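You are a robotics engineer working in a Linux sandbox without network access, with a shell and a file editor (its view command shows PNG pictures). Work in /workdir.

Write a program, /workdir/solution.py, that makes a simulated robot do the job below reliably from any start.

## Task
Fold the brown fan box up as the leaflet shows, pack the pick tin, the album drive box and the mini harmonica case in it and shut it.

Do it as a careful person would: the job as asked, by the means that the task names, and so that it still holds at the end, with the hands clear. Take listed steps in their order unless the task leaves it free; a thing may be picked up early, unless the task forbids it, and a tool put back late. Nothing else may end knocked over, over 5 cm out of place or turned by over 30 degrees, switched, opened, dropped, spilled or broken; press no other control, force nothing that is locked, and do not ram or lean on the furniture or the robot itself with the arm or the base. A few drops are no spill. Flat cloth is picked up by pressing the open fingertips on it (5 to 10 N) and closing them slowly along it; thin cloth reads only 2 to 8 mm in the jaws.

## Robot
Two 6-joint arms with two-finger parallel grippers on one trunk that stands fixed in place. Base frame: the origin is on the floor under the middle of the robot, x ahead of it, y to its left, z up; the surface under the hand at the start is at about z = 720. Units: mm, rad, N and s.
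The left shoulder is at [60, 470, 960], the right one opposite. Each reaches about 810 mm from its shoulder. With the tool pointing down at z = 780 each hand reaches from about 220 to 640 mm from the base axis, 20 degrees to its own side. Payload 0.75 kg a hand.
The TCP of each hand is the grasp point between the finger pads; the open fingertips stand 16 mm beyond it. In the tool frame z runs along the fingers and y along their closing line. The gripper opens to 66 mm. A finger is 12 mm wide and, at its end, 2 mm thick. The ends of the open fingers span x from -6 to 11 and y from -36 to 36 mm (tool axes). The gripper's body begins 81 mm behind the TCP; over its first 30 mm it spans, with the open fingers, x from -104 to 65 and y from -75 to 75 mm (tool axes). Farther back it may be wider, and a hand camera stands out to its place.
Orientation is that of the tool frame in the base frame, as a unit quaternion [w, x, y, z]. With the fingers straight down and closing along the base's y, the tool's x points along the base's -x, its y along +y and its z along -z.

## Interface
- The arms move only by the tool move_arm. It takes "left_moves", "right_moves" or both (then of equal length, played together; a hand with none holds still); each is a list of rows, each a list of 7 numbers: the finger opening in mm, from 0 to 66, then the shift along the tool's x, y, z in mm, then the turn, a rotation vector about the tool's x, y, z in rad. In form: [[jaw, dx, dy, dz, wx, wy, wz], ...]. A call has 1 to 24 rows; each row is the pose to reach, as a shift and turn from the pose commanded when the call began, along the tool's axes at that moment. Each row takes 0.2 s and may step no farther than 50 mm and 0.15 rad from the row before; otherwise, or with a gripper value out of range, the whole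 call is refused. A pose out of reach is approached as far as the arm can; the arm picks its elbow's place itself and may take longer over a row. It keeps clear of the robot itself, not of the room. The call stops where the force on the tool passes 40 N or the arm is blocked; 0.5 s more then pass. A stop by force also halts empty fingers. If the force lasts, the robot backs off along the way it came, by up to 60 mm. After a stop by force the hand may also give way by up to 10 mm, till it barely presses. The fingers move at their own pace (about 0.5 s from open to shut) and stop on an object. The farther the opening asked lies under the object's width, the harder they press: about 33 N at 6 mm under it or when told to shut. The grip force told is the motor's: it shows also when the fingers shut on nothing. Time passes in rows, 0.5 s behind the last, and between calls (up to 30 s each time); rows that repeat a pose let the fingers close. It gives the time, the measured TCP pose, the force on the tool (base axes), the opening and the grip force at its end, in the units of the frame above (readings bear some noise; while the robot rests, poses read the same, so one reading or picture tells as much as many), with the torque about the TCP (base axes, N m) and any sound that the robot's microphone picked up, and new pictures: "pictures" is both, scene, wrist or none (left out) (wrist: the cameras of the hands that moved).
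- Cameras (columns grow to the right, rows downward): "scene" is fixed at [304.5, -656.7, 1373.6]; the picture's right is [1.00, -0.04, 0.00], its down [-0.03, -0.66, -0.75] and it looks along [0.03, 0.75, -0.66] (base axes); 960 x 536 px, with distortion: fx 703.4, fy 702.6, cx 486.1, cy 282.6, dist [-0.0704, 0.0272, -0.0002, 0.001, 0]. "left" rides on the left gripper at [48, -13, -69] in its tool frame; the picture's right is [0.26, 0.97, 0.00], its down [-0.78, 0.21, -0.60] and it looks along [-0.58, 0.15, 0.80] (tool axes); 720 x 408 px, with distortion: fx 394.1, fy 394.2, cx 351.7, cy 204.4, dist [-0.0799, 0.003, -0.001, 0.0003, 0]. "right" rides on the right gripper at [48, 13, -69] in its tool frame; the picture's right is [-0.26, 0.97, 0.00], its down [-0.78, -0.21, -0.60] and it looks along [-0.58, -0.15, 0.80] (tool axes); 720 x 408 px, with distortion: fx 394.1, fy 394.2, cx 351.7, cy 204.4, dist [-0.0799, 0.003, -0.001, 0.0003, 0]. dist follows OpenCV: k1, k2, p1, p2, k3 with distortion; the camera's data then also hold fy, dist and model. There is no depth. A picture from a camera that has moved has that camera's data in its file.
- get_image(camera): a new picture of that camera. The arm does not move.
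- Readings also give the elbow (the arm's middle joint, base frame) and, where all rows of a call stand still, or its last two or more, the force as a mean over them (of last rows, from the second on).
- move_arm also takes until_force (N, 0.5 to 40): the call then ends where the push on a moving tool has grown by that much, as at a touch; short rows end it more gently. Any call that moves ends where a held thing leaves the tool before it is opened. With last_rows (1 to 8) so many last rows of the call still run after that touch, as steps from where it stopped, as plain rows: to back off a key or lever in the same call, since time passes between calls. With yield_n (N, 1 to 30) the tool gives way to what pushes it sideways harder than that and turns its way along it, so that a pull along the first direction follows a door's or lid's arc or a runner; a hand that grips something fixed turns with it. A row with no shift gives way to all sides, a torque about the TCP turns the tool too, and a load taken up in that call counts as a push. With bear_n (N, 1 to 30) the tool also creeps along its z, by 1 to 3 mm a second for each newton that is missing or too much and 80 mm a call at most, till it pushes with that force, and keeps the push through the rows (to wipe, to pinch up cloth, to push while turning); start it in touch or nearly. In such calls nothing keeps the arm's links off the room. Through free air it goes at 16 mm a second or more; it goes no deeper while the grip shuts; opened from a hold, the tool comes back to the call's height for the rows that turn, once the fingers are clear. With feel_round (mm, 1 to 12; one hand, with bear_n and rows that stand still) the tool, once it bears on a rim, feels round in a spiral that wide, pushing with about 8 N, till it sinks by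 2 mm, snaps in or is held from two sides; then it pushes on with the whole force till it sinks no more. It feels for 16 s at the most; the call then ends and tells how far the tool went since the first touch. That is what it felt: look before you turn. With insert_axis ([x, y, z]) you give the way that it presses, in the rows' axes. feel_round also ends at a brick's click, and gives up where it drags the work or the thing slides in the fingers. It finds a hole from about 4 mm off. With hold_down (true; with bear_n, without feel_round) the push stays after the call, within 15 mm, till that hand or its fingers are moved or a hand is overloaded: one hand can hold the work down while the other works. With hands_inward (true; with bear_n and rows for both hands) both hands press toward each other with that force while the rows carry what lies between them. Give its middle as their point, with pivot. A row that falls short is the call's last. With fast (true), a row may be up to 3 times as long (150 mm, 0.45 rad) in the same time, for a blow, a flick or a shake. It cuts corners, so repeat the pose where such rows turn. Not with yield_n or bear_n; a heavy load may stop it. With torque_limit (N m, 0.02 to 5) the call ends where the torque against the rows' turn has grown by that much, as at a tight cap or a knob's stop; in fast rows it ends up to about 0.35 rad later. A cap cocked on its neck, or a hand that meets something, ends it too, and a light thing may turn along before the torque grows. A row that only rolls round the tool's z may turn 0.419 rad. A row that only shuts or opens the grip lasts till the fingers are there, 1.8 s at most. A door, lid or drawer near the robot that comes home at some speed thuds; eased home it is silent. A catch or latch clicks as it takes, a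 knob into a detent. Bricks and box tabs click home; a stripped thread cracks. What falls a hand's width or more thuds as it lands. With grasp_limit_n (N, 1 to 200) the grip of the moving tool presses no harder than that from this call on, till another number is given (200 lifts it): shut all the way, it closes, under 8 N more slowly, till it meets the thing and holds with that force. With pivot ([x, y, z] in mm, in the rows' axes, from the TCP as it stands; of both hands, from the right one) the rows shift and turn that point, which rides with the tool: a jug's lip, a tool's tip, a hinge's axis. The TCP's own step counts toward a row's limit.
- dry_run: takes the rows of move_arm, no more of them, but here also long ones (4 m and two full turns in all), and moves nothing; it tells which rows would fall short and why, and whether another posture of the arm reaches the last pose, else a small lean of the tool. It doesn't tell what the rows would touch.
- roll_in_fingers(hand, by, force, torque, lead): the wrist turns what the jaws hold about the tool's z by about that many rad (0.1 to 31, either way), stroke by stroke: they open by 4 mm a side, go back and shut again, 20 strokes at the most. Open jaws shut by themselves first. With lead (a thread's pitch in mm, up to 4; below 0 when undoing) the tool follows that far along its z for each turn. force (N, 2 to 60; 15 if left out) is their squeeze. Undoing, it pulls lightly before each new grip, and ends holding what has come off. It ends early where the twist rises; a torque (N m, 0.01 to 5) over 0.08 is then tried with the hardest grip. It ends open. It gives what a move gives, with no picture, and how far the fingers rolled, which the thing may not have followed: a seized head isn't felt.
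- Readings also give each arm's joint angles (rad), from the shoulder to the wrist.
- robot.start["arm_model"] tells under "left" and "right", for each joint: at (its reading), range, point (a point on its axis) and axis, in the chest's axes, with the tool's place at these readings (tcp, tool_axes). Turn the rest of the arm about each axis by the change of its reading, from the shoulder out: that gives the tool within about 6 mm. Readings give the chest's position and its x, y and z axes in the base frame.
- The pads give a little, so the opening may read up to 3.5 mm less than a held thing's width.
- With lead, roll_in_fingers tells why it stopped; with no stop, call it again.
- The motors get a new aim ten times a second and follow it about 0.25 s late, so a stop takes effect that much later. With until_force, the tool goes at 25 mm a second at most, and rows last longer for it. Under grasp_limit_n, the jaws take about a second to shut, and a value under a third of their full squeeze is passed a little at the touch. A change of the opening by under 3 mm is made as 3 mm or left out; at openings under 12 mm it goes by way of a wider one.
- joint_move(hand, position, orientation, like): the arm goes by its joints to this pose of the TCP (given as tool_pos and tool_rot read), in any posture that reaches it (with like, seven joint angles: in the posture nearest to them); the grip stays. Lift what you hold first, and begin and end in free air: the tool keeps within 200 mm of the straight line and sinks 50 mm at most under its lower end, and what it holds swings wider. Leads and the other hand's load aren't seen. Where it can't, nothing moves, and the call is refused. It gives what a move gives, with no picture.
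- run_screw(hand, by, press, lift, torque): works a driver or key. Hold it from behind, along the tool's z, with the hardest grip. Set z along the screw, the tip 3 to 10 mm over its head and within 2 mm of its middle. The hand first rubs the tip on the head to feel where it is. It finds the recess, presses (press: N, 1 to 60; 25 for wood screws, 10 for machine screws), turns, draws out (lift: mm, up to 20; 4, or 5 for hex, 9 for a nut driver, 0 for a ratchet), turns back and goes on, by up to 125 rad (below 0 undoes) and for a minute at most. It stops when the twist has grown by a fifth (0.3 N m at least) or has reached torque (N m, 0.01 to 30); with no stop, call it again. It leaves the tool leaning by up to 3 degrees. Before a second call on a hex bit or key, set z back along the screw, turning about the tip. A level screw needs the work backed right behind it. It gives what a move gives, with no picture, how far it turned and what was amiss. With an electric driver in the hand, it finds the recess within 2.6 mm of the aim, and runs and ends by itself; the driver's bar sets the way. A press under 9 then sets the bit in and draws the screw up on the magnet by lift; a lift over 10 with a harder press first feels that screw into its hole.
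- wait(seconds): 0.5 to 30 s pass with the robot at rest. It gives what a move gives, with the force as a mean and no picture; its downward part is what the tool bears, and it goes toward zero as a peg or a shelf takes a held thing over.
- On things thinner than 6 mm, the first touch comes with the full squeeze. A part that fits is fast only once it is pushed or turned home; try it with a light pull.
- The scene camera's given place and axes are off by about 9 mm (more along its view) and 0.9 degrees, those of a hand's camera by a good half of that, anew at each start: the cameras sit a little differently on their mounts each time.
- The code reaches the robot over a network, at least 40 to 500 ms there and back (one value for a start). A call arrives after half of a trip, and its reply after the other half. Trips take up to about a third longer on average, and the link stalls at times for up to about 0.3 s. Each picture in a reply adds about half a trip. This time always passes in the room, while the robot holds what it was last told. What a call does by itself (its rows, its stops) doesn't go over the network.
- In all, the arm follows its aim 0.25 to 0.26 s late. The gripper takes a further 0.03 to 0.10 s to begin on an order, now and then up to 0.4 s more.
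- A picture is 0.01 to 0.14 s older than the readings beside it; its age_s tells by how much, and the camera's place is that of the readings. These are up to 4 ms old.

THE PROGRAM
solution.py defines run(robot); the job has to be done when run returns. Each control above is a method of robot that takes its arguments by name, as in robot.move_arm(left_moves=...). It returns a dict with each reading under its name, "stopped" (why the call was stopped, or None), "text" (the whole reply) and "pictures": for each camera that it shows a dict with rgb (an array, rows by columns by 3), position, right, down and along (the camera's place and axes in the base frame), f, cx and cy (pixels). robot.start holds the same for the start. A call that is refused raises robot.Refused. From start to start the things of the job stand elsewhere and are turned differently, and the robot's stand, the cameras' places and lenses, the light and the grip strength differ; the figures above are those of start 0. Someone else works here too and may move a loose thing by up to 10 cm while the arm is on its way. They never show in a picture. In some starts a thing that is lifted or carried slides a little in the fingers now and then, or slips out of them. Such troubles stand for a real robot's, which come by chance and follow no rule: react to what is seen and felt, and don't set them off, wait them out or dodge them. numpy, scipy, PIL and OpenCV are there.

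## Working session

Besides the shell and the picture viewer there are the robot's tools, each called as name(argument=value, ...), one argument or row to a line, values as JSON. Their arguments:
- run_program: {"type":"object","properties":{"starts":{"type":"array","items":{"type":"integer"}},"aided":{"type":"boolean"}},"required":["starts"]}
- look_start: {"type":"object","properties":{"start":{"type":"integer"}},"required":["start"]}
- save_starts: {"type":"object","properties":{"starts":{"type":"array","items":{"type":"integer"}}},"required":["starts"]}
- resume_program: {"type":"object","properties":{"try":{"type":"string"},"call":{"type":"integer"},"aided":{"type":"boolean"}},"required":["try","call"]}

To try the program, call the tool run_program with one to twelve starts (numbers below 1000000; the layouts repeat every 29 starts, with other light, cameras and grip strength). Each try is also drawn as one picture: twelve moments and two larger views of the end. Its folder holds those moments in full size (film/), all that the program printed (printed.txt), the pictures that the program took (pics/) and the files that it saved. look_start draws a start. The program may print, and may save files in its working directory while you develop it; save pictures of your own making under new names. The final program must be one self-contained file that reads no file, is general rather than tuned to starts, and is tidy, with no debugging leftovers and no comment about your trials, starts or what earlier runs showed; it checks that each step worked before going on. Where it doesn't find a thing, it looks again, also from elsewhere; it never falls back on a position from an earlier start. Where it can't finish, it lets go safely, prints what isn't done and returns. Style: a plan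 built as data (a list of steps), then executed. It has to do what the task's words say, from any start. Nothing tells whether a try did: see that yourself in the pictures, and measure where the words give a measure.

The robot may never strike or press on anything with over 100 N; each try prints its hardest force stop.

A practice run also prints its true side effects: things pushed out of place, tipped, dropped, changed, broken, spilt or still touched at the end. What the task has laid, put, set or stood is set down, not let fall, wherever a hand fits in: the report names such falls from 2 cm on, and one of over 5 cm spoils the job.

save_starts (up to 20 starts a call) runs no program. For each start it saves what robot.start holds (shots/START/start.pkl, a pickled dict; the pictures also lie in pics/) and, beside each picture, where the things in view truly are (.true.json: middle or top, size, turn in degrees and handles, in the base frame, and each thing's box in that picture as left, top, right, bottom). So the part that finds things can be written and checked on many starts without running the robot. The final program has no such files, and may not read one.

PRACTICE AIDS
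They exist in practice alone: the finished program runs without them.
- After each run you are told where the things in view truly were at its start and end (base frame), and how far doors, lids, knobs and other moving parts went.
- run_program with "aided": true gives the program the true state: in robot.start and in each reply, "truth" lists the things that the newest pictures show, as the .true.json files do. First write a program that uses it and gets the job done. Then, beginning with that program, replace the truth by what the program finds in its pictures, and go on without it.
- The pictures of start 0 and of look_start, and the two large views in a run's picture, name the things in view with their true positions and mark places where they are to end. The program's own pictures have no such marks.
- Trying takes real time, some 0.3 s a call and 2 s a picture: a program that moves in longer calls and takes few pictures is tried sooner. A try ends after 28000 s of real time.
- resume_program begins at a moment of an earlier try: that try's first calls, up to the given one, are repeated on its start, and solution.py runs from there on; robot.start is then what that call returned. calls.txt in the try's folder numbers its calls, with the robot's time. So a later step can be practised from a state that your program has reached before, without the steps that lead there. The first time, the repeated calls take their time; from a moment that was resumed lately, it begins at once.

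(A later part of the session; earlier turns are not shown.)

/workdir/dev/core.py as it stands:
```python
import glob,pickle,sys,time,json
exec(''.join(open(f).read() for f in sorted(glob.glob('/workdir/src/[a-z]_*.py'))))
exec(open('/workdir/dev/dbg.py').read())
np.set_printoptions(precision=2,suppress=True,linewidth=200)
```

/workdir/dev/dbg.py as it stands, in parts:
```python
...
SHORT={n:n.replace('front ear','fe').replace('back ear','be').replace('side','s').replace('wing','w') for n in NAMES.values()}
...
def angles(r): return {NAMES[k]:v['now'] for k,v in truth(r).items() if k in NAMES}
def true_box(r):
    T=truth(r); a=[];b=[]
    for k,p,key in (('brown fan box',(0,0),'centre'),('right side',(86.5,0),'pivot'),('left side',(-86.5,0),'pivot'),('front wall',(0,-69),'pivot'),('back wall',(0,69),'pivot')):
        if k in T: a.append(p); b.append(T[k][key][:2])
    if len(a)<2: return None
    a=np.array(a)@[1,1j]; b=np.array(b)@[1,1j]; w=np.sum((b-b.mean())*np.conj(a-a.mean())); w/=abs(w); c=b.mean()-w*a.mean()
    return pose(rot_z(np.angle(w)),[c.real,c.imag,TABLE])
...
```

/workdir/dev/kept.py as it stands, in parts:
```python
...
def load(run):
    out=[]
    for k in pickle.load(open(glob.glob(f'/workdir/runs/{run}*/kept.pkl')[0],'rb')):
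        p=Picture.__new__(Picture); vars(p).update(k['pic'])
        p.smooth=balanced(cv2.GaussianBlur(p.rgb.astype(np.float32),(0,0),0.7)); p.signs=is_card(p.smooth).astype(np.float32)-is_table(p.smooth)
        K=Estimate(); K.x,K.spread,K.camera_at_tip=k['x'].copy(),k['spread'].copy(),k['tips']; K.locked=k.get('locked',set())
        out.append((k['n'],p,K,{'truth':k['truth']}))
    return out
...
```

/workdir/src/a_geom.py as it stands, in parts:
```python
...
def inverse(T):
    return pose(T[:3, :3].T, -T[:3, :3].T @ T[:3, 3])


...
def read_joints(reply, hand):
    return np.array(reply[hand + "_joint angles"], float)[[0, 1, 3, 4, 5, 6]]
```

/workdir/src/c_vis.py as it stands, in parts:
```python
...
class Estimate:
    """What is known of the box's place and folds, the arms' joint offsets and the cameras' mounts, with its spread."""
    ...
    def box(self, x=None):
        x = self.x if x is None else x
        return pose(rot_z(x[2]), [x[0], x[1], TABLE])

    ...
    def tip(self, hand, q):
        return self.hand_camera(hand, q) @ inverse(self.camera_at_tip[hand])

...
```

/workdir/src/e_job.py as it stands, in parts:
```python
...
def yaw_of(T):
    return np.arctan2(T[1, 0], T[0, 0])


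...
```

```bash
cd /workdir && cat dev/mk.py dev/k3.py dev/dbg.py dev/lb.py dev/dry.py dev/sl.py
```

```text
#!/usr/bin/env python3
# mk.py experiment.py [calNN.pkl | RUN step [as_step]]
import os,sys,glob,pickle,zlib,base64,py_compile
a=sys.argv[1:]; st={}
if len(a)==2: st={'cal':pickle.load(open('/workdir/dev/'+a[1],'rb'))}
elif len(a)>2:
    d=glob.glob(f'/workdir/runs/{a[1]}*')[0]; st=pickle.loads(pickle.load(open(d+'/states.pkl','rb'))[a[2]])
    if len(a)>3: st['step']=a[3]
    print('resume',d.split('/')[-1],'call',st['n'])
s=''.join(open(f).read() for f in sorted(glob.glob('/workdir/src/[a-z]_*.py')))+open('/workdir/dev/dbg.py').read()
s+="UPTO=%r; VERBOSE=%r\n"%(os.environ.get('UPTO'),bool(os.environ.get('V')))
s+="STATE='%s'\n"%base64.b64encode(zlib.compress(pickle.dumps(st))).decode()+open('/workdir/dev/'+a[0]).read()
open('/workdir/solution.py','w').write(s); py_compile.compile('/workdir/solution.py',doraise=True)

SH=dict(zip([p[0] for p in PLAN],'survey free place s- s+ be- be+ fe- fe+ front roll lock w+ w- flap back tin album harm shut clear'.split()))
def mk(p):
    def f(g):
        for k in range(3):
            try:
                p[1](g,*p[2:])
                if p[1] is Job.free_blank: print('room',g.low,g.high,g.ahead)
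                return
            except Failed as e:
                print('!! FAILED',SH[p[0]],g.robot.n,e)
                try: g.recover()
                except Failed as e: print('!! recover failed',e)
        raise SystemExit
    return SH[p[0]],f
def run(robot): dev(robot,[mk(p) for p in PLAN[:UPTO and list(SH.values()).index(UPTO)+1]])


import pickle,base64,zlib,traceback
np.set_printoptions(precision=1,suppress=True,linewidth=200)
NAMES={'right side':'side+','left side':'side-','front wall':'front','wall top':'top','inner wall':'inner','back wall':'back','lid':'lid','lid flap':'flap','right lid wing':'wing+','left lid wing':'wing-','right front ear':'front ear+','left front ear':'front ear-','right back ear':'back ear+','left back ear':'back ear-'}
SHORT={n:n.replace('front ear','fe').replace('back ear','be').replace('side','s').replace('wing','w') for n in NAMES.values()}
def truth(r):
    T={}
    for x in r.get('truth') or []: T.setdefault(x['name'].replace('brown fan box ',''),x)
    return T
def angles(r): return {NAMES[k]:v['now'] for k,v in truth(r).items() if k in NAMES}
def true_box(r):
    T=truth(r); a=[];b=[]
    for k,p,key in (('brown fan box',(0,0),'centre'),('right side',(86.5,0),'pivot'),('left side',(-86.5,0),'pivot'),('front wall',(0,-69),'pivot'),('back wall',(0,69),'pivot')):
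        if k in T: a.append(p); b.append(T[k][key][:2])
    if len(a)<2: return None
    a=np.array(a)@[1,1j]; b=np.array(b)@[1,1j]; w=np.sum((b-b.mean())*np.conj(a-a.mean())); w/=abs(w); c=b.mean()-w*a.mean()
    return pose(rot_z(np.angle(w)),[c.real,c.imag,TABLE])
class Tap:
    """Counts calls, prints what truly happened, keeps a log."""
    def __init__(s,robot,n=0): s.r=robot; s.start=robot.start; s.Refused=robot.Refused; s.n=n; s.job=None; s.log=[]; s.seen={}; s.quiet=False
    def __getattr__(s,name):
        def f(**k):
            r=getattr(s.r,name)(**k)
            if name=='dry_run': return r
            s.n+=1; g=s.job; hs=[h for h in HANDS if h+'_moves' in k or k.get('hand')==h]
            s.log.append(dict(n=s.n,name=name,hs=hs,r={a:b for a,b in r.items() if a!='pictures'},arms={h:dict(a.__dict__) for h,a in g.arms.items()},known=(g.known.x.copy(),g.known.camera_at_tip)))
            an=angles(r); ch=' '.join(f'{SHORT[n]}={v:.0f}' for n,v in an.items() if abs(v-s.seen.get(n,0))>1.2); s.seen.update({n:v for n,v in an.items() if abs(v-s.seen.get(n,0))>1.2})
            B=inverse(g.known.box()); out=''
            for h in hs:
                if h in getattr(g,'held',{}) and len(hs)>1: continue
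                a=B@g.known.tip(h,read_joints(r,h)); b=B@g.goal(h); out+=f" {h[0]} {a[:3,3].round().astype(int)} e{(a-b)[:3,3].round().astype(int)} F{np.round(B[:3,:3]@r[h+'_ft_force']).astype(int)} w{r[h+'_width']:.0f}"
            TB=true_box(r); d=''
            if TB is not None:
                D=B@TB; t=truth(r).get('brown fan box',{}).get('tilt',0)
                if np.abs(D[:2,3]).max()>9 or abs(yaw_of(D))>0.03 or t: d=f' box{D[:2,3].round().astype(int)} {np.degrees(yaw_of(D)):.0f}'+(f' tilt {t}' if t else '')
            for n,v in truth(r).items():
                if n in ITEMS or n=='merchandise tray' or n=='tour t-shirt' or 'leaflet' in n:
                    c=vec(*v['centre']); o=s.seen.setdefault('@'+n,c)
                    if np.abs(c-o).max()>2.5: s.seen['@'+n]=c; ch+=f" {n[:3]}->{(apply(inverse(TB),c) if TB is not None and n in ITEMS else c).round().astype(int)} y{v.get('yaw',0):.0f}"+(f" t{v['tilt']}" if v.get('tilt') else '')
            extra=[l for l in r.get('text','').split('\n') if any(w in l for w in('sound','hear','click','short','clear of','thud'))]
            if (name=='move_arm' and not s.quiet) or ch or extra or r.get('stopped'): print(f'{s.n}{out} | {ch}{d}',*extra,r.get('stopped') or '')
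            return r
        return f
def dev(robot,plan,cls=None):
    """plan: list of (name, function(job))."""
    st=pickle.loads(zlib.decompress(base64.b64decode(STATE)))
    tap=Tap(robot,st.get('n',0)); g=(cls or Job)(tap); tap.job=g; first=0
    if 'cal' in st:
        g.known.x,g.known.spread,g.known.camera_at_tip=st['cal']; tap.G=g.known.box()@inverse(true_box(robot.start))
    elif 'known' in st:
        g.known.__dict__.update(st['known']); g.__dict__.update(st['job']); tap.G=st['G']; tap.seen=st['seen']
        for h in HANDS: g.arms[h].__dict__.update(st['arms'][h])
        first=[p[0] for p in plan].index(st['step'])
    else: tap.G=np.eye(4)
    states={}; spy(g); tap.quiet=True
    import sys,io; out=sys.stdout; sys.stdout=buf=io.StringIO()
    def snap(name): states[name]=pickle.dumps(dict(n=tap.n,step=name,known=g.known.__dict__,arms={h:a.__dict__ for h,a in g.arms.items()},G=tap.G,seen=tap.seen,job={k:v for k,v in g.__dict__.items() if k not in('robot','reply','known','arms','last_seen')}))
    try:
        for name,f in plan[first:]:
            snap(name); print('==',name,'@',tap.n); f(g)
        snap('end'); print('== end @',tap.n)
    except SystemExit: print('!! gave up')
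    except Exception: print('!!',traceback.format_exc()[-500:].replace('\n','\n!! '))
    print(*[f'{SHORT[n]}={v:.0f}' for n,v in tap.seen.items() if n in SHORT])
    sys.stdout=out; open('full.txt','w').write(buf.getvalue()); L=buf.getvalue().split('\n')
    print('\n'.join([l[:170] for l in L if VERBOSE or l.startswith(('!!','room','== end')) or 'Error' in l or 'stopped' in l or 'thud' in l]+L[-2:-1]*(not VERBOSE)))
    pickle.dump(states,open('states.pkl','wb')); pickle.dump(KEPT,open('kept.pkl','wb')); pickle.dump(tap.log,open('log.pkl','wb'))
KEPT=[]; VERBOSE=False
def spy(g):
    """Print how each picture fits."""
    if hasattr(Estimate,"spied"): return
    see=Estimate.see; Estimate.spied=True
    def f(K,p,*a):
        KEPT.append(dict(locked=set(K.locked),x=K.x.copy(),spread=K.spread.copy(),tips=dict(K.camera_at_tip),pic={k:v for k,v in vars(p).items() if k not in('smooth','signs')},truth=g.reply.get('truth'),n=g.robot.n))
        K.note=p.camera[0]+'-'; ok=see(K,p,*a); TB=true_box(g.reply); d=''
        if ok and TB is not None:
            D=inverse(TB)@K.box(); d=f' off{D[:2,3]} {np.degrees(yaw_of(D)):.1f}'
        if ok:
            an=angles(g.reply); d+=''.join(f' {SHORT[n]}={K.angle(n):.0f}±{K.doubt(n):.0f}({an[n]:.0f})' for n in an if abs(K.angle(n)-an[n])>max(3.5,K.doubt(n)*0.6))
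        print('   see',K.note,'' if ok else 'NO',d); return ok
    Estimate.see=f
def cheat(g,picture=False):
    if picture or true_box(g.reply) is None: g.reply=g.robot.get_image(camera='scene')
    B=g.robot.G@true_box(g.reply); g.known.x[:3]=B[0,3],B[1,3],yaw_of(B)
    if picture: print('   box',B[:2,3],round(np.degrees(yaw_of(B)),1))
from core import *
run=sys.argv[1]; a=int(sys.argv[2]); b=int(sys.argv[3]) if len(sys.argv)>3 else 9999; seen={}
for l in pickle.load(open(glob.glob(f'/workdir/runs/{run}*/log.pkl')[0],'rb')):
    r=l['r']; an=angles(r); ch=' '.join(f'{SHORT[n]}={v:.0f}' for n,v in an.items() if abs(v-seen.get(n,0))>1.2); seen.update(an)
    if not a<=l['n']<=b: continue
    K=Estimate(); K.x,K.camera_at_tip=l['known']; s=f"{l['n']} {l['name'][:4]}"; B=inverse(K.box())
    for h in l['hs'][:int(sys.argv[4]) if len(sys.argv)>4 else 1]:
        p=(B@K.tip(h,read_joints(r,h)))[:3,3]; g=(B@K.tip(h,l['arms'][h]['q']))[:3,3]
        R=(B@K.tip(h,read_joints(r,h)))[:3,:3]; s+=f" tilt{np.degrees(np.arcsin(R[2,1])):.1f}"
        s+=f" | {h[0]} {p.round(1)} e{(p-g).round().astype(int)} F{np.round(B[:3,:3]@r[h+'_ft_force']).astype(int)} w{r[h+'_width']:.0f}"
    print(s,ch,(r.get('stopped') or '')[:40])
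from core import *
import multiprocessing,os
class Fake:
    Refused=KeyError
    def __init__(s):
        s.start={h+'_joint angles':np.insert(PARK,2,0) for h in HANDS}; s.g=None; s.w=8
    def rep(s,**k):
        return dict({h+'_joint angles':np.insert(a.q,2,0) for h,a in s.g.arms.items()},stopped=None,text='',heard='click',**{h+'_width':s.w for h in HANDS})
    move_arm=joint_move=rep
def layout(s):
    T={}
    for f in glob.glob(f'/workdir/shots/{s}/**/*.true.json',recursive=True):
        d=json.load(open(f)); d=d if isinstance(d,list) else d.get('things',d)
        for x in d: T[x['name']]=x
    return T
def test(a):
    s,seed=a; rng=np.random.default_rng(seed*100+s); T=layout(s); t=T['album drive box']; c=vec(*t['centre']); y=np.radians(t['yaw'])
    P=np.array([c[:2]+rot_z(y)[:2,:2]@(a,b) for a in(-50,50) for b in np.linspace(-110,110,45)]); low=P[(P[:,0]>250)&(P[:,0]<480),1].max()
    r=Fake(); g=Job(r); r.g=g; high=T['folded tour t-shirt']['centre'][1]+795 if 'folded tour t-shirt' in T else min(low+540,455); K=g.known
    if seed:
        for h in HANDS: K.x[K.ARM[h]][:6]=rng.normal(size=6)*vec(0.012,0.015,0.015,0.04,0.03,0.03)
    OB=np.array([(400,low,720),(370,high,720),(590,(low+high)/2,720)],float)
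    b=T['brown fan box']; K.x[:3]=*b['centre'][:2],np.radians(b['yaw'])
    g.plan_places(OB)
    if seed: K.x[:2]+=rng.normal(size=2)*15; K.x[2]+=rng.normal()*0.15
    def look(hand,spot,distance=170,cameras='',**st):
        if OTHER[hand] not in g.held: g.park(OTHER[hand])
        tip=g.viewpoint(hand,apply(K.box(),(*spot,0)),distance,**st)
        if tip is None: notes.add('noview '+name)
        else: g.fly(hand,tip,tip[2,3]-TABLE)
    def check(hand,spot,crease,hoped,least,**st): look(hand,spot,**st); K.expect(crease,hoped,2)
    br=Job.bring
    def bring(x,y,locked=False):
        br(g,x,y,locked)
        if seed and x is not None and not g.held: K.x[0]=x+rng.uniform(-8,8); K.x[1]=y+rng.uniform(-8,8)
    def pack(n):
        g.bring(WORK_X,g.pack_y,True)
        if n not in T: return
        t=T[n]; it=Item(pose(rot_z(np.radians(t['yaw'])%np.pi),(*t['centre'][:2],724)),*ITEMS[n]); r.w=it.width
        g.fly('right',raised(g.grip(it),85)); g.take(it,(43,-1,-45)[list(ITEMS).index(n)],CARD); r.w=8
    sl=g.slide; cnt=[]
    def slide(**p):
        if name.startswith('turn it'): cnt.append(len(p))
        sl(**p)
    g.slide=slide
    g.overview=lambda:[]; K.find=lambda *a:True; K.obstacles=lambda p:OB
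    g.look,g.check,g.bring,g.calibrate=look,check,bring,lambda h:None; stat={}; notes=set()
    cf=Arm.command_for
    def spyc(a,q,push):
        P=apply(chain(a.name,q)[0],BODY+TIP); gap=P[P[:,2]<845,0].min(initial=999)-180
        if gap<2: stat[name]=(round(gap),(inverse(K.box())@K.tip(a.name,q))[:3,3].round().tolist(),round(K.x[0]))
        if abs(q[3])>2 and os.environ.get('Q'): stat[name+'Q']=(a.name[0],round(q[3],1),round(q[4],2))
        return cf(a,q,push)
    Arm.command_for=spyc; out=''
    for name,f,*args in PLAN[1:]:
        try: pack(*args) if f is Job.pack else f(g,*args)
        except Failed as e:
            out+=f' [{name}: {e} {[x.name for x in traceback.extract_tb(e.__traceback__)][1:]}]'; g.held.clear()
            if 'turn it' in name: K.x[:3]=392,g.flat_y,0
    Arm.command_for=cf
    if len(cnt)>5: out+=str(cnt)
    return f'{s}/{seed} low {low:.0f}{out} {stat or ""} {notes or ""}' if out or stat or notes else None
if __name__=='__main__':
    jobs=[(s,k) for s in (eval(sys.argv[2]) if len(sys.argv)>2 else range(29)) for k in range(int(sys.argv[1]))]
    with multiprocessing.Pool(2) as p: print(*filter(None,p.map(test,jobs)),sep='\n')
from core import *
for f in sorted(sum([glob.glob(f'/workdir/runs/{a}*/log.pkl') for a in sys.argv[1:]],[])):
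  prev=None
  for l in pickle.load(open(f,'rb')):
    r=l['r']; B=true_box(r)
    if len(l['hs'])==2 and B is not None and all(l['arms'][h]['jaw']==0 for h in HANDS) and abs(angles(r).get('side-',0))<5:
        K=Estimate(); K.x,K.camera_at_tip=l['known']
        cur={h:(apply(inverse(B),K.tip(h,read_joints(r,h))[:3,3]),K.tip(h,read_joints(r,h)),r[h+'_ft_force']) for h in HANDS}
        if prev and prev[0]==l['n']-1 and all(prev[1][h][0][2]<12 and cur[h][0][2]<12 for h in HANDS):
            s=f"{f.split('/')[-2]} {l['n']} turn{np.degrees(wrapped(yaw_of(B)-prev[2])):4.0f}"
            for h in HANDS:
                a,b=prev[1][h],cur[h]
                s+=f" | {h[0]} {a[0][:2].round().astype(int)} lean{np.degrees(np.arcsin(abs(a[1][1,2]))):.0f} from{a[1][:2,3].round().astype(int)} by{(b[1]-a[1])[:2,3].round().astype(int)} slip{(B[:3,:3]@(b[0]-a[0]))[:2].round().astype(int)} z{a[0][2]:.0f}"
            print(s,'STOP' if r.get('stopped') else '')
        prev=(l['n'],cur,yaw_of(B))
```

```bash
cd /workdir/dev && grep -n "==\|!!" ../runs/084_start44/full.txt | tail -30; python lb.py 084_start44 262 330 2
```

```text
1:== survey @ 0
13:== free @ 27
24:== place @ 56
27:== s- @ 68
41:== s+ @ 100
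54:== be- @ 134
59:== be+ @ 141
64:== fe- @ 148
71:== fe+ @ 163
79:== front @ 185
87:== roll @ 196
101:== lock @ 223
104:== w+ @ 228
120:== w- @ 274
129:!! FAILED w- 320 the wing- stands at 69 degrees
136:!! FAILED w- 369 the wing- stands at 69 degrees
143:!! FAILED w- 418 the wing- stands at 66 degrees
145:!! gave up
262 move tilt10.5 | l [ 10.  194.5  12.1] e[-14  -3  -4] F[-6  4 16] w64 tilt29.4 | r [ -7.  131.7  -0.9] e[ 5 -7 -5] F[ 2  7 15] w0  
263 move tilt10.3 | l [ 12.  193.4  12.3] e[-15  -5  -3] F[-10   6  15] w64 tilt29.4 | r [ -7.  131.7  -0.9] e[ 5 -7 -5] F[ 2  7 14] w0  
264 move tilt10.3 | l [ 13.5 192.8  11.5] e[-16  -5  -4] F[-11   6  18] w64 tilt29.4 | r [ -7.  131.7  -0.9] e[ 5 -7 -5] F[ 2  6 14] w0  
265 move tilt10.3 | l [ 15.3 192.7  11.8] e[-16  -5  -3] F[-11   6  18] w64 tilt29.4 | r [ -7.  131.7  -0.9] e[ 5 -7 -5] F[ 1  6 13] w0  
266 move tilt10.2 | l [ 15.7 192.5  12. ] e[-16  -5  -2] F[-10   6  17] w64 tilt29.4 | r [ -7.  131.7  -0.9] e[ 5 -7 -5] F[ 2  5 14] w0  
267 move tilt10.3 | l [ 15.3 192.8  11.1] e[-17  -5  -3] F[-10   6  18] w64 tilt29.5 | r [ -6.7 132.1   0.4] e[ 5 -6 -4] F[ 2  5 15] w0  
268 move tilt10.2 | l [ 16.  192.3  11.6] e[-16  -6  -3] F[-11   7  20] w64 tilt29.5 | r [ -6.7 132.1   0.4] e[ 5 -6 -4] F[ 1  5 15] w0  
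269 move tilt9.0 | l [ 70.2 197.7  56.3] e[-1  0 -1] F[-8  4  2] w66 tilt29.3 | r [ -7.7 131.8  -0.5] e[ 4 -7 -4] F[ 4  2 15] w0 w+=103 
270 move tilt8.8 | l [ 71.2 198.8 119.9] e[0 1 0] F[ 0 -1 -5] w66  
271 join tilt-0.3 | l [ -9.3 268.  170.1] e[1 0 1] F[ 7 -4 -1] w66  
272 move tilt-0.3 | l [ -9.8 268.3 170.3] e[0 0 1] F[ 6 -3 -2] w66  
273 join tilt-0.2 | l [ -0.  262.2 259.5] e[1 0 1] F[ 0  0 -4] w66  
274 move tilt-0.2 | l [ -0.2 262.7 259.3] e[0 0 1] F[ 1 -1 -5] w66  
275 join tilt-3.9 | l [  3.6 428.7 321.2] e[0 0 2] F[ 6 -1  1] w66  
276 move tilt29.8 | r [-37.   74.3 119.2] e[ 0 -1 -1] F[ 7  6 -4] w0  
277 join tilt2.1 | r [  0.4 -65.4 119.7] e[0 0 0] F[-11  -7   0] w0  
278 move tilt1.9 | r [  1.6 -66.7  27.7] e[ 2 -2  1] F[0 1 2] w32  
279 move tilt1.9 | r [  1.9 -66.8  27.2] e[ 2 -2  0] F[3 2 6] w9  
280 move tilt1.9 | r [  1.9 -65.4  26.9] e[2 0 0] F[9 8 0] w9  
281 move tilt1.7 | r [  1.1 -66.1  26.8] e[ 1 -1  0] F[-2 -3 -1] w30  
282 move tilt2.2 | r [  0.4 -65.7 119.5] e[ 0 -1  0] F[ 0  0 -4] w30  
283 join tilt1.2 | r [ -41.1 -386.2  325.8] e[0 0 3] F[6 2 3] w30  
284 join tilt0.0 | l [ 25.6  18.  227.7] e[-1  0 -1] F[-7  9 -2] w66  
285 move tilt-0.1 | l [ 26.2  16.6 228.9] e[-1 -1  0] F[-5  6 -1] w66  
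286 join tilt-3.9 | l [-44.  427.5 320.8] e[1 0 2] F[ 6 -2  2] w66  
287 join tilt29.7 | r [-17.7 138.7 119.7] e[-3  1  0] F[ -7 -12   0] w30  
288 move tilt28.9 | r [-19.9 135.2  -0.7] e[-5 -3 -5] F[-2 -1 15] w0  
289 join tilt0.1 | l [ 20.  259.5 167. ] e[ 0  1 -2] F[-5  4  0] w66  
290 move tilt0.1 | l [ 20.  259.5 167. ] e[ 0  1 -2] F[-4  2  1] w66  
291 join tilt-5.1 | l [-92.8 197.5 121.9] e[ 1 -1  2] F[ 5 -5 -2] w66  
292 move tilt-4.6 | l [-96.  198.1   3.9] e[-2  0 -1] F[-4  4 13] w66 tilt29.0 | r [-16.1 133.7   0.2] e[-4 -3 -4] F[ 0  1 15] w0  
293 move tilt-5.1 | l [-91.1 198.9   3.9] e[-1  1 -1] F[-21   4  16] w66 tilt28.8 | r [-18.6 133.   -0.1] e[-6 -4 -4] F[14  6 16] w0  
294 move tilt-7.6 | l [-50.9 211.9  36.7] e[28 14  3] F[-2  0 -4] w66 tilt28.5 | r [-20.6 132.   -0.2] e[-8 -5 -4] F[ 3 -7 18] w0  
295 move tilt-4.7 | l [-100.6  199.7   14.4] e[-2  2 -2] F[1 0 0] w66 tilt28.6 | r [-20.2 133.4   0.4] e[-8 -3 -4] F[-6 -9 22] w0  
296 move tilt-5.1 | l [-94.2 198.6   4.3] e[-1  1  0] F[-2  5 12] w66 tilt28.6 | r [-20.  133.2   0.3] e[-8 -3 -4] F[-6 -7 20] w0  
297 move tilt-5.5 | l [-83.2 203.9   4. ] e[ 6  6 -1] F[-16   4  16] w66 tilt28.5 | r [-21.2 133.    0.1] e[-9 -3 -4] F[ 5 -8 20] w0 w-=-0 
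298 move tilt-7.6 | l [-47.5 212.1  36.2] e[27 14  2] F[-1  0 -4] w66 tilt28.4 | r [-21.3 132.6  -0.2] e[-9 -4 -4] F[ 8 -1 22] w0  
299 move tilt-4.5 | l [-96.3 200.2  14.1] e[-1  2 -3] F[1 0 1] w66 tilt28.9 | r [-20.6 135.1   0.4] e[-8 -1 -4] F[-1 -3 23] w0  
300 move tilt-4.3 | l [-94.7 199.    3.4] e[-1  1 -1] F[-2  3 10] w66 tilt28.9 | r [-20.5 135.    0.2] e[-8 -1 -4] F[-2 -4 23] w0  
301 move tilt-5.4 | l [-81.5 203.4   4.1] e[ 8  5 -1] F[-14   4  14] w66 tilt28.7 | r [-20.4 134.8   0.6] e[-8 -2 -3] F[ 8 -2 18] w0  
302 move tilt-7.5 | l [-47.5 211.3  36.6] e[27 13  3] F[-1 -1 -5] w66 tilt28.6 | r [-21.  134.3   0.3] e[-9 -2 -4] F[ 4 -6 18] w0  
303 move tilt-4.7 | l [-95.1 198.7  16.1] e[ 0  1 -1] F[2 0 2] w66 tilt28.7 | r [-21.  134.6  -0.5] e[-9 -2 -4] F[-5 -8 22] w0  
304 move tilt-4.7 | l [-94.1 198.2   5.3] e[-1  0 -1] F[-2  3  4] w66 tilt28.7 | r [-21.  134.6  -0.5] e[-9 -2 -4] F[-5 -7 22] w0  
305 move tilt-6.5 | l [-33.5 204.8  33.9] e[13  7  1] F[-4  4  2] w66 tilt28.8 | r [-21.3 134.8   0.1] e[-9 -2 -4] F[ 2 -2 19] w0  
306 move tilt-5.5 | l [-18.7 205.2  20.3] e[ 8  7 -4] F[-5  2  3] w66 tilt28.9 | r [-21.4 134.2  -0.4] e[-9 -2 -4] F[ 6  5 18] w0  
307 move tilt-4.8 | l [-16.2 208.7   7.1] e[ 5 11 -9] F[-4  3  4] w66 tilt28.9 | r [-21.4 134.8   0.2] e[-9 -2 -4] F[ 1 -4 16] w0  
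308 move tilt-6.5 | l [ -6.6 213.6  22.9] e[20 16 -2] F[ 5 -5 -6] w66 tilt28.8 | r [-21.9 134.2  -0.6] e[-10  -2  -5] F[ 8  2 16] w0  
309 move tilt-4.8 | l [-20.2 210.4   6.2] e[ 4 12 -8] F[-3  6  9] w66 tilt28.8 | r [-21.9 134.5  -0.1] e[-10  -2  -4] F[ 1 -3 19] w0  
310 move tilt-6.4 | l [ -7.8 213.3  22.5] e[20 15 -1] F[ 4 -3 -4] w66 tilt28.5 | r [-22.8 133.5  -0.7] e[-11  -3  -5] F[ 2 -6 18] w0  
311 move tilt-4.8 | l [-21.9 208.7   6. ] e[ 4 11 -8] F[-2  3  7] w66 tilt28.6 | r [-22.9 133.5  -1.1] e[-11  -3  -5] F[ 1 -4 21] w0  
312 move tilt-6.4 | l [ -9.3 212.8  20.9] e[19 15 -2] F[ 6 -3 -6] w66 tilt28.4 | r [-22.7 133.8  -0. ] e[-11  -3  -4] F[  0 -10  20] w0  
313 move tilt-4.7 | l [-23.1 208.6   6.4] e[ 4 11 -7] F[0 2 5] w66 tilt28.7 | r [-23.2 134.5   0.4] e[-11  -2  -4] F[ 2 -2 19] w0  
314 move tilt-6.6 | l [-11.6 213.4  20.2] e[18 15 -2] F[ 4 -4 -5] w66 tilt28.7 | r [-23.7 134.1   0. ] e[-12  -2  -4] F[12  8 15] w0  
315 move tilt-4.9 | l [-70.9 197.3  55.5] e[ 0 -1  1] F[ 5 -5 -4] w66 tilt28.7 | r [-23.3 134.4  -0.4] e[-11  -2  -4] F[-4 -4 19] w0  
316 move tilt-5.3 | l [-70.9 198.1 120.7] e[0 0 1] F[ 0  0 -5] w66  
317 join tilt-0.0 | l [ 49.9 270.1 166.5] e[ 0  2 -2] F[-7  2 -1] w66  
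318 move tilt-0.0 | l [ 50.  270.  166.8] e[ 0  2 -2] F[-7  2  0] w66  
319 join tilt-0.4 | l [ 60.8 273.  259.7] e[0 2 1] F[ 1 -1 -5] w66  
320 move tilt-0.3 | l [ 60.5 273.  260.2] e[0 2 2] F[-1 -1 -4] w66  
321 join tilt28.9 | r [-19.1 136.    0.1] e[0 1 0] F[ 2  4 -5] w0  
322 move tilt28.9 | r [-16.1  69.4 119.6] e[0 0 0] F[ 6  9 -4] w0  
323 join tilt1.5 | r [  29.4 -381.4  326. ] e[0 0 3] F[6 3 2] w0  
324 join tilt-0.7 | l [ 60.2 272.6 262.7] e[0 0 0] F[ 1  0 -5] w66  
325 join tilt-3.6 | l [-77.6 422.4 321.4] e[0 0 2] F[6 0 3] w66  
326 join tilt0.0 | r [ 24.5  14.9 228. ] e[ 0 -1  0] F[-5 -9 -2] w0  
327 move tilt-0.2 | r [ 23.7  14.5 227.8] e[-1 -1  0] F[-5 -6 -2] w66  
328 join tilt2.2 | r [  1.5 -64.  121. ] e[2 1 1] F[1 1 2] w66  
329 move tilt2.0 | r [  0.4 -65.1  28.6] e[0 0 2] F[1 2 3] w32  
330 move tilt2.0 | r [  0.2 -64.9  27.6] e[0 0 1] F[1 1 7] w9  
```

```bash
cd /workdir && ls runs | tail -30; ls runs/084_start44/pics | tail -30; ls runs/084_start44/film
```

```text
071_start13
071_start24
071_start25
071_start9
072_start1
072_start12
072_start13
072_start16
072_start28
072_start9
073_start13
073_start16
074_start16
075_start16
076_start13
077_start16
078_start16
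079_start16
080_start16
081_start16
082_start13
082_start17
082_start26
083_start13
084_start32
084_start40
084_start42
084_start44
084_start46
084_start55
330_left.json
330_left.png
335_left.json
335_left.png
365_left.json
365_left.png
367_left.json
367_left.png
375_right.json
375_right.png
383_right.json
383_right.png
387_left.json
387_left.png
417_left.json
417_left.png
419_left.json
419_left.png
426_right.json
426_right.png
435_right.json
435_right.png
439_left.json
439_left.png
468_left.json
468_left.png
470_left.json
470_left.png
477_right.json
477_right.png
00_0s.png
01_34s.png
02_65s.png
03_99s.png
04_141s.png
05_199s.png
06_282s.png
07_399s.png
08_552s.png
09_649s.png
10_759s.png
11_843s.png
```

```bash
cd /workdir/dev && cat > lt.py <<'E'
from core import *
# lt.py RUN from to : fingertips (outer/inner) in the TRUE box frame
run=sys.argv[1]; a=int(sys.argv[2]); b=int(sys.argv[3]); seen={}
for l in pickle.load(open(glob.glob(f'/workdir/runs/{run}*/log.pkl')[0],'rb')):
    r=l['r']; an=angles(r); ch=' '.join(f'{SHORT[n]}={v:.0f}' for n,v in an.items() if abs(v-seen.get(n,0))>1.2); seen.update(an)
    if not a<=l['n']<=b: continue
    K=Estimate(); K.x,K.camera_at_tip=l['known']; s=f"{l['n']} {l['name'][:4]}"; TB=true_box(r)
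    if TB is not None:
        D=inverse(K.box())@TB; s+=f" box{D[:2,3].round(1)} {np.degrees(yaw_of(D)):.1f} at{TB[:2,3].round()}"
    B=inverse(TB if TB is not None else K.box())
    for h in l['hs']:
        T=B@K.tip(h,read_joints(r,h)); w=r[h+'_width']/2
        s+=f" | {h[0]} "+(f"{(T[:3,3]+T[:3,1]*w).round(1)} {(T[:3,3]-T[:3,1]*w).round(1)}" if w>3 else f"{T[:3,3].round(1)}")+f" F{np.round(B[:3,:3]@r[h+'_ft_force']).astype(int)}"
    print(s,ch,(r.get('stopped') or '')[:40])
E
python lt.py 084_start44 228 256; echo; python lt.py 084_start44 288 305;  echo; python lt.py 084_start44 336 354
```

```text
228 move box[-1.9 -4.1] -0.2 at[345.  11.] | r [ 54.  -11.5 168.3] [-11.4 -18.6 168.2] F[-2 -2 -1]  
229 move box[-0.9 -1.8] -0.3 at[345.  11.] | l [  2.5  90.8 121.5] F[ 7 -5 -3]  
230 join box[-0.9 -1.8] -0.3 at[345.  11.] | l [-40.5 392.6 320.2] F[ 5 -1  1]  
231 join box[-0.9 -1.8] -0.3 at[345.  11.] | r [  1.5 -30.7 120.6] [  1.5 -96.5 118.3] F[-5 -8  0]  
232 move box[-0.9 -1.8] -0.3 at[345.  11.] | r [  2.  -48.8  28.3] [  2.2 -80.8  27.3] F[1 1 3]  
233 move box[-1.  -2.6] -0.4 at[345.  10.] | r [  2.5 -59.2  28. ] [  2.6 -68.   27.7] F[ 0 -1  5]  
234 move box[-3.1 -1. ] -0.2 at[392. -21.] | r [  2.  -59.8  27.6] [  2.  -68.6  27.3] F[-7 -6  3]  
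235 move box[-3.7 -1. ] 0.0 at[392. -21.] | r [  2.4 -50.2  28.2] [  2.5 -80.   27.3] F[-2 -2  0]  
236 move box[-3.7 -1. ] 0.0 at[392. -21.] | r [  1.8 -50.1 119.5] [  1.8 -79.9 118.4] F[ 0  1 -5]  
237 join | r [ -40.2 -370.8  326.4] [ -41.  -400.6  325.7] F[6 2 3]  
238 join box[-3.7 -1. ] 0.0 at[392. -21.] | l [ 29.1  19.  228.6] F[-8  8 -1]  
239 move box[-3.7 -1. ] 0.0 at[392. -21.] | l [ -3.5  17.9 228.4] [ 62.5  17.8 228.5] F[-7  7 -2]  
240 join | l [-47.  459.6 318.6] [-45.6 393.7 322.8] F[ 6 -1  1]  
241 join box[-4. -0.] -0.6 at[392. -21.] | r [-15.6 150.9 127.7] [-15.2 125.1 112.9] F[ -8 -11   1]  
242 move box[-4.4 -1. ] -0.5 at[391. -22.] | r [-14.9 136.2  -0.7] F[ 2  5 15]  
243 join box[-4.4 -1. ] -0.5 at[391. -22.] | l [-12.1 260.8 167.2] [ 53.9 260.3 166.8] F[-5  3  0]  
244 move box[-4.4 -1. ] -0.5 at[391. -22.] | l [-11.1 260.5 167.3] [ 54.9 260.  167.1] F[-3  2  0]  
245 join box[-1.6 -0.7] -0.6 at[391. -22.] | l [ 61.1 199.5 124.6] [126.3 200.2 114.4] F[-8  4  0]  
246 move box[-1.6 -0.7] -0.6 at[391. -22.] | l [ 60.8 200.    9.8] [125.2 200.2  -0.2] F[-2  3  9] | r [-15.2 136.5  -0.5] F[ 4  5 14]  
247 move box[-0.5 -0.4] -0.3 at[392. -22.] | l [ 56.1 200.7  11.4] [121.2 200.    0.4] F[16  0  0] | r [-15.9 136.8  -0.5] F[-12  -4  18]  
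248 move box[ 7.2 -1.8] 1.3 at[400. -23.] | l [  9.4 185.2  34.1] [ 73.5 178.7  20.2] F[ 7 -5 -5] | r [-12.8 136.   -0.1] F[-10  -2  16] w+=13 
249 move box[ 6.5 -3. ] 1.6 at[399. -24.] | l [ 63.2 199.9  25. ] [128.3 197.8  14.6] F[-7  3  2] | r [-12.5 135.2  -1. ] F[-1 -3 15]  
250 move box[ 6.4 -3.5] 1.4 at[399. -25.] | l [ 60.  202.   10.2] [124.4 200.4  -0.1] F[ 0  1 10] | r [-13.  135.9  -0.4] F[ 0 -2 15]  
251 move box[ 6.8 -3. ] 1.7 at[400. -24.] | l [ 55.7 201.6  11.9] [120.7 199.5   0.4] F[20 -1  2] | r [-11.8 136.    0. ] F[-7  3 17]  
252 move box[ 7.1 -2.7] 2.0 at[400. -24.] | l [ 23.2 197.3  36.1] [ 87.6 192.6  22.3] F[12 -3 -5] | r [-10.7 136.3   0.3] F[-6  3 16] w+=83 
253 move box[ 7.4 -2.7] 2.1 at[400. -24.] | l [ 63.9 199.8  25.2] [129.  197.2  14.7] F[-7  3  3] | r [-11.1 135.7   0.1] F[-1 -3 16] w+=40 
254 move box[ 7.1 -2.7] 2.0 at[400. -24.] | l [ 61.7 201.6  10.1] [125.6 199.4  -0.2] F[-3  2 10] | r [-10.8 135.5   0. ] F[ 1 -1 16]  
255 move box[12.5 -3.6] 1.6 at[405. -25.] | l [ 41.5 200.8  13. ] [106.2 197.7   0.3] F[5 4 9] | r [-11.3 135.8   0.2] F[-4  5 15] w+=43 
256 move box[23.1  3. ] 7.4 at[416. -18.] | l [ 21.4 193.   28. ] [ 85.  182.6  13.7] F[ 16  -7 -12] | r [-12.  135.    4.1] F[-8  1 18] w+=74 lid=8 

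288 move box[-4.4  0.1] -0.3 at[393. -22.] | r [-16.1 135.   -0.7] F[-2 -1 15]  
289 join box[-4.5 -0.1] -0.5 at[393. -22.] | l [-10.9 260.1 167.1] [ 55.1 259.6 167. ] F[-5  4  0]  
290 move box[-4.5 -0.1] -0.5 at[393. -22.] | l [-10.9 260.1 167.1] [ 55.1 259.6 167. ] F[-4  2  1]  
291 join box[-2.1 -1.6] -0.7 at[393. -22.] | l [-126.1  197.7  119. ] [-60.3 198.1 124.8] F[ 5 -5 -2]  
292 move box[-2.4 -1.6] -0.8 at[392. -22.] | l [-129.2  197.9    1.3] [-63.5 198.8   6.6] F[-4  4 13] | r [-15.5 135.1   0.2] F[ 0  1 15]  
293 move box[-5.1 -1.5] -0.7 at[390. -22.] | l [-121.3  198.6    1. ] [-55.6 200.1   6.9] F[-21   4  16] | r [-15.2 134.4  -0.1] F[14  7 16]  
294 move box[-14.7  -4.8] -4.9 at[380. -26.] | l [-86.7 207.6  32.3] [-22.1 218.1  41. ] F[-2  0 -4] | r [-17.5 135.8  -0.2] F[ 4 -7 18]  
295 move box[-14.5  -4.1] -5.0 at[380. -25.] | l [-136.5  192.7   11.7] [-70.9 198.1  17.1] F[0 0 0] | r [-17.8 136.5   0.4] F[ -5 -10  22]  
296 move box[-14.4  -3.8] -4.8 at[380. -25.] | l [-129.2  192.5    1.4] [-63.7 197.7   7.2] F[-2  4 12] | r [-17.  136.1   0.3] F[-5 -7 20]  
297 move box[-20.9  -4.6] -7.3 at[374. -26.] | l [-120.8  193.7    0.9] [-55.9 204.1   7.2] F[-16   2  16] | r [-17.8 136.5   0.1] F[ 6 -7 20] w-=-0 
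298 move box[-23.2  -5. ] -8.4 at[372. -26.] | l [-87.5 204.2  31.9] [-23.7 218.5  40.6] F[-1  0 -4] | r [-18.1 136.5  -0.2] F[ 8  0 22]  
299 move box[-22.8  -3.3] -8.7 at[372. -24.] | l [-135.9  185.    11.4] [-70.9 195.1  16.7] F[1 0 1] | r [-18.8 137.1   0.4] F[-1 -3 23]  
300 move box[-22.5  -3.1] -8.4 at[372. -24.] | l [-133.2  184.     1. ] [-68.8 194.6   5.9] F[-2  3 10] | r [-18.3 136.9   0.2] F[-1 -4 23]  
301 move box[-22.8  -3.3] -8.7 at[372. -24.] | l [-121.5  189.3    0.9] [-57.  201.7   7.2] F[-14   2  14] | r [-18.5 136.9   0.6] F[ 8 -1 18]  
302 move box[-23.5  -3.5] -8.7 at[371. -25.] | l [-87.9 201.4  32.3] [-24.2 216.2  40.9] F[-1 -1 -5] | r [-18.3 136.7   0.3] F[ 5 -6 18]  
303 move box[-23.8  -3.5] -8.7 at[371. -25.] | l [-133.6  184.3   13.4] [-68.5 194.1  18.8] F[2 0 2] | r [-18.1 137.   -0.5] F[-4 -8 22]  
304 move box[-23.8  -3.5] -8.7 at[371. -25.] | l [-132.5  184.     2.6] [-67.5 193.6   8. ] F[-2  2  4] | r [-18.1 137.   -0.5] F[-4 -8 22]  
305 move box[-23.8  -3.5] -8.7 at[371. -25.] | l [-73.2 198.3  30.1] [ -8.8 210.7  37.6] F[-5  3  2] | r [-18.4 137.1   0.1] F[ 2 -2 19]  

336 join box[-4.5 -0.2] -0.5 at[389. -20.] | r [-13.4 166.2 135.3] [-13.  109.1 102.6] F[ -8 -12   2]  
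337 move box[-5.5 -1.2] -0.5 at[388. -21.] | r [-13.3 134.9  -0.9] F[ 5  8 13]  
338 join box[-5.5 -1.2] -0.5 at[388. -21.] | l [-11.6 261.7 166.3] [ 54.4 261.1 166. ] F[-5  2  1]  
339 move box[-5.5 -1.2] -0.5 at[388. -21.] | l [-11.3 259.8 166.6] [ 54.7 259.6 166.2] F[-4  3  1]  
340 join box[-2.  -0.8] -0.6 at[388. -21.] | l [-126.7  196.8  119.4] [-61.  197.8 124.8] F[ 5 -5 -3]  
341 move box[-2.  -0.8] -0.6 at[388. -21.] | l [-127.5  198.3    1.2] [-61.8 199.4   6.3] F[-2  4 10] | r [-12.7 135.3   0.4] F[ 4  7 15]  
342 move box[-4.4 -2.5] -0.2 at[385. -23.] | l [-120.3  201.4    1. ] [-54.6 203.    6.6] F[-18   3  13] | r [-12.7 134.8  -1.5] F[ 8 -1 18]  
343 move box[-14.7  -4.6] -4.6 at[375. -25.] | l [-86.6 207.9  32.3] [-21.9 217.9  40.8] F[-1 -1 -4] | r [-14.2 136.2  -1.1] F[ 3 -9 18]  
344 move box[-14.5  -3.6] -4.5 at[375. -24.] | l [-133.6  194.4   11.2] [-68.  199.1  17.1] F[2 0 2] | r [-14.5 136.3  -0.9] F[-4 -9 22]  
345 move box[-14.5  -3.6] -4.5 at[375. -24.] | l [-128.2  193.5    1.4] [-62.6 197.9   7.4] F[-6  7 16] | r [-14.1 136.7  -0.2] F[-4 -8 21]  
346 move box[-15.3  -3.9] -4.9 at[374. -24.] | l [-120.5  195.9    0.6] [-55.3 203.7   6.5] F[-15   2  14] | r [-13.7 136.1  -0.7] F[10  1 18]  
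347 move box[-21.8  -4.5] -7.2 at[368. -25.] | l [-85.7 204.9  31.2] [-21.6 217.7  40. ] F[-1  0 -6] | r [-14.8 136.2  -1.2] F[ 7 -5 20]  
348 move box[-21.9  -4.2] -7.5 at[368. -25.] | l [-133.4  189.2   11.1] [-68.2 197.9  16.5] F[0 1 2] | r [-15.7 137.5  -0.7] F[-3 -5 21]  
349 move box[-21.9  -4.2] -7.5 at[368. -25.] | l [-131.1  187.8    1.3] [-66.2 196.7   6.7] F[-5  3 12] | r [-15.7 137.2  -1.3] F[-3 -6 19]  
350 move box[-27.5  -4.1] -8.8 at[362. -25.] | l [-121.3  188.6    0.8] [-56.6 199.4   7.4] F[-14   0  13] | r [-15.8 137.1  -1. ] F[ 6 -9 19]  
351 move box[-29.2  -4.1] -9.4 at[361. -25.] | l [-85.  202.9  32.1] [-21.6 218.6  41.1] F[-1 -2 -4] | r [-15.7 136.9  -1.3] F[ 9  0 22]  
352 move box[-28.4  -3.6] -9.3 at[361. -24.] | l [-133.   183.9   12.3] [-68.  194.1  17.6] F[ 1 -1  2] | r [-15.5 138.    0.1] F[ -7 -14  23]  
353 move box[-28.4  -3.6] -9.3 at[361. -24.] | l [-131.6  183.3    2.3] [-66.6 193.4   7.7] F[-3  3  4] | r [-15.7 137.6  -1.3] F[ -7 -12  22]  
354 move box[-28.5  -2.8] -9.5 at[361. -23.] | l [-71.6 197.   31.3] [ -7.3 210.   38.3] F[-5  2  2] | r [-16.1 137.6  -0.7] F[ -2 -13  21]  
```

```bash
cd /workdir/dev && grep -n "==\|!!\|stopped" ../runs/084_start55/full.txt | cut -c1-200 | tail -24;  grep -n "!!\|stopped" ../runs/084_start32/full.txt ../runs/084_start40/full.txt ../runs/084_start42/full.txt ../runs/084_start46/full.txt | cut -c1-240
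```

```text
13:== free @ 27
29:== place @ 69
36:== s- @ 103
47:== s+ @ 128
58:== be- @ 148
63:== be+ @ 155
68:== fe- @ 162
76:== fe+ @ 184
84:== front @ 206
92:== roll @ 217
102:== lock @ 231
105:== w+ @ 236
118:== w- @ 274
121:!! FAILED w- 304 the wing- stands at 69 degrees
125:334 l [-83 204   3] e[ 6  6 -1] F[1 2 2] w66 |  box[-20   0] -7 stopped in row 7 (left hand): the force on the tool passed its limit at 40 N (the readings are from after the stop); the commanded p
126:!! FAILED w- 334 the arm was stopped: stopped in row 7 (left hand): the force on the tool passed its limit at 40 N (the readings are from after the stop); the commanded pose is now the measured on
141:== flap @ 374
147:== back @ 384
155:== tin @ 402
164:== album @ 428
172:== harm @ 441
179:== shut @ 454
191:== clear @ 475
192:== end @ 479
../runs/084_start32/full.txt:44:117 l [103  14   3] e[ 1  2 -4] F[2 0 0] w65 |  stopped in row 4 (right hand): the force on the tool passed its limit at 40 N (the readings are from after the stop); the commanded pose is now the measured one
../runs/084_start32/full.txt:45:!! FAILED s+ 117 the arm was stopped: stopped in row 4 (right hand): the force on the tool passed its limit at 40 N (the readings are from after the stop); the commanded pose is now the measured one
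../runs/084_start32/full.txt:97:229 r [ -2 -53  18] e[-2 -1 -4] F[-3 -5  0] w36 | inner=37 top=99 front=90 fe+=90 stopped in row 8 (right hand): the held thing left the tool; the commanded pose is now the measured one
../runs/084_start40/full.txt:22:56 l [-14 -88   2] e[ 54 -23  -1] F[-3  0  0] w0 r [-108   84    9] e[-31 -39   4] F[0 6 4] w0 |  box[-44  10] -19 stopped in row 15 (left hand): the force on the tool passed its limit at 40 N (the readings a
../runs/084_start40/full.txt:23:!! FAILED place 56 the arm was stopped: stopped in row 15 (left hand): the force on the tool passed its limit at 40 N (the readings are from after the stop); the commanded pose is now the measured one
../runs/084_start40/full.txt:30:!! FAILED place 79 the arm was stopped: out of reach
../runs/084_start40/full.txt:109:280 r [ -2 -60   6] e[-2  2 -1] F[-1 -1  1] w21 | inner=90 top=76 stopped in row 4 (right hand): the held thing left the tool; the commanded pose is now the measured one
../runs/084_start42/full.txt:30:!! FAILED place 70 the arm was stopped: out of reach
../runs/084_start42/full.txt:33:82 l [88 -9  1] e[31 24 -2] F[-3 -1 -1] w0 r [-44 120   4] e[-23 -11  -2] F[-2  4  2] w0 |  box[-20  14] -22 stopped in row 11 (left hand): the force on the tool passed its limit at 40 N (the readings are fro
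../runs/084_start42/full.txt:34:!! FAILED place 82 the arm was stopped: stopped in row 11 (left hand): the force on the tool passed its limit at 40 N (the readings are from after the stop); the commanded pose is now the measured one
../runs/084_start42/full.txt:45:!! FAILED s- 128 the right hand cannot reach the box where it lies
../runs/084_start42/full.txt:47:!! FAILED s- 134 the right hand cannot reach the box where it lies
../runs/084_start42/full.txt:49:!! FAILED s- 140 the right hand cannot reach the box where it lies
../runs/084_start42/full.txt:51:!! gave up
../runs/084_start46/full.txt:101:208 r [-15 -68  12] e[-15  -3 -54] F[-5 -6 -1] w38 | inner=104 front=79 top=23 box[ -5 -12] 1 tilt 1 stopped in row 6 (right hand): the force on the tool passed its limit at 40 N (the readings are from after
../runs/084_start46/full.txt:102:!! FAILED roll 208 the arm was stopped: stopped in row 6 (right hand): the force on the tool passed its limit at 40 N (the readings are from after the stop); the commanded pose is now the measured one
../runs/084_start46/full.txt:122:!! FAILED roll 238 the front stands at 16 degrees
../runs/084_start46/full.txt:136:!! FAILED roll 271 the front stands at 16 degrees
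../runs/084_start46/full.txt:138:!! gave up
```

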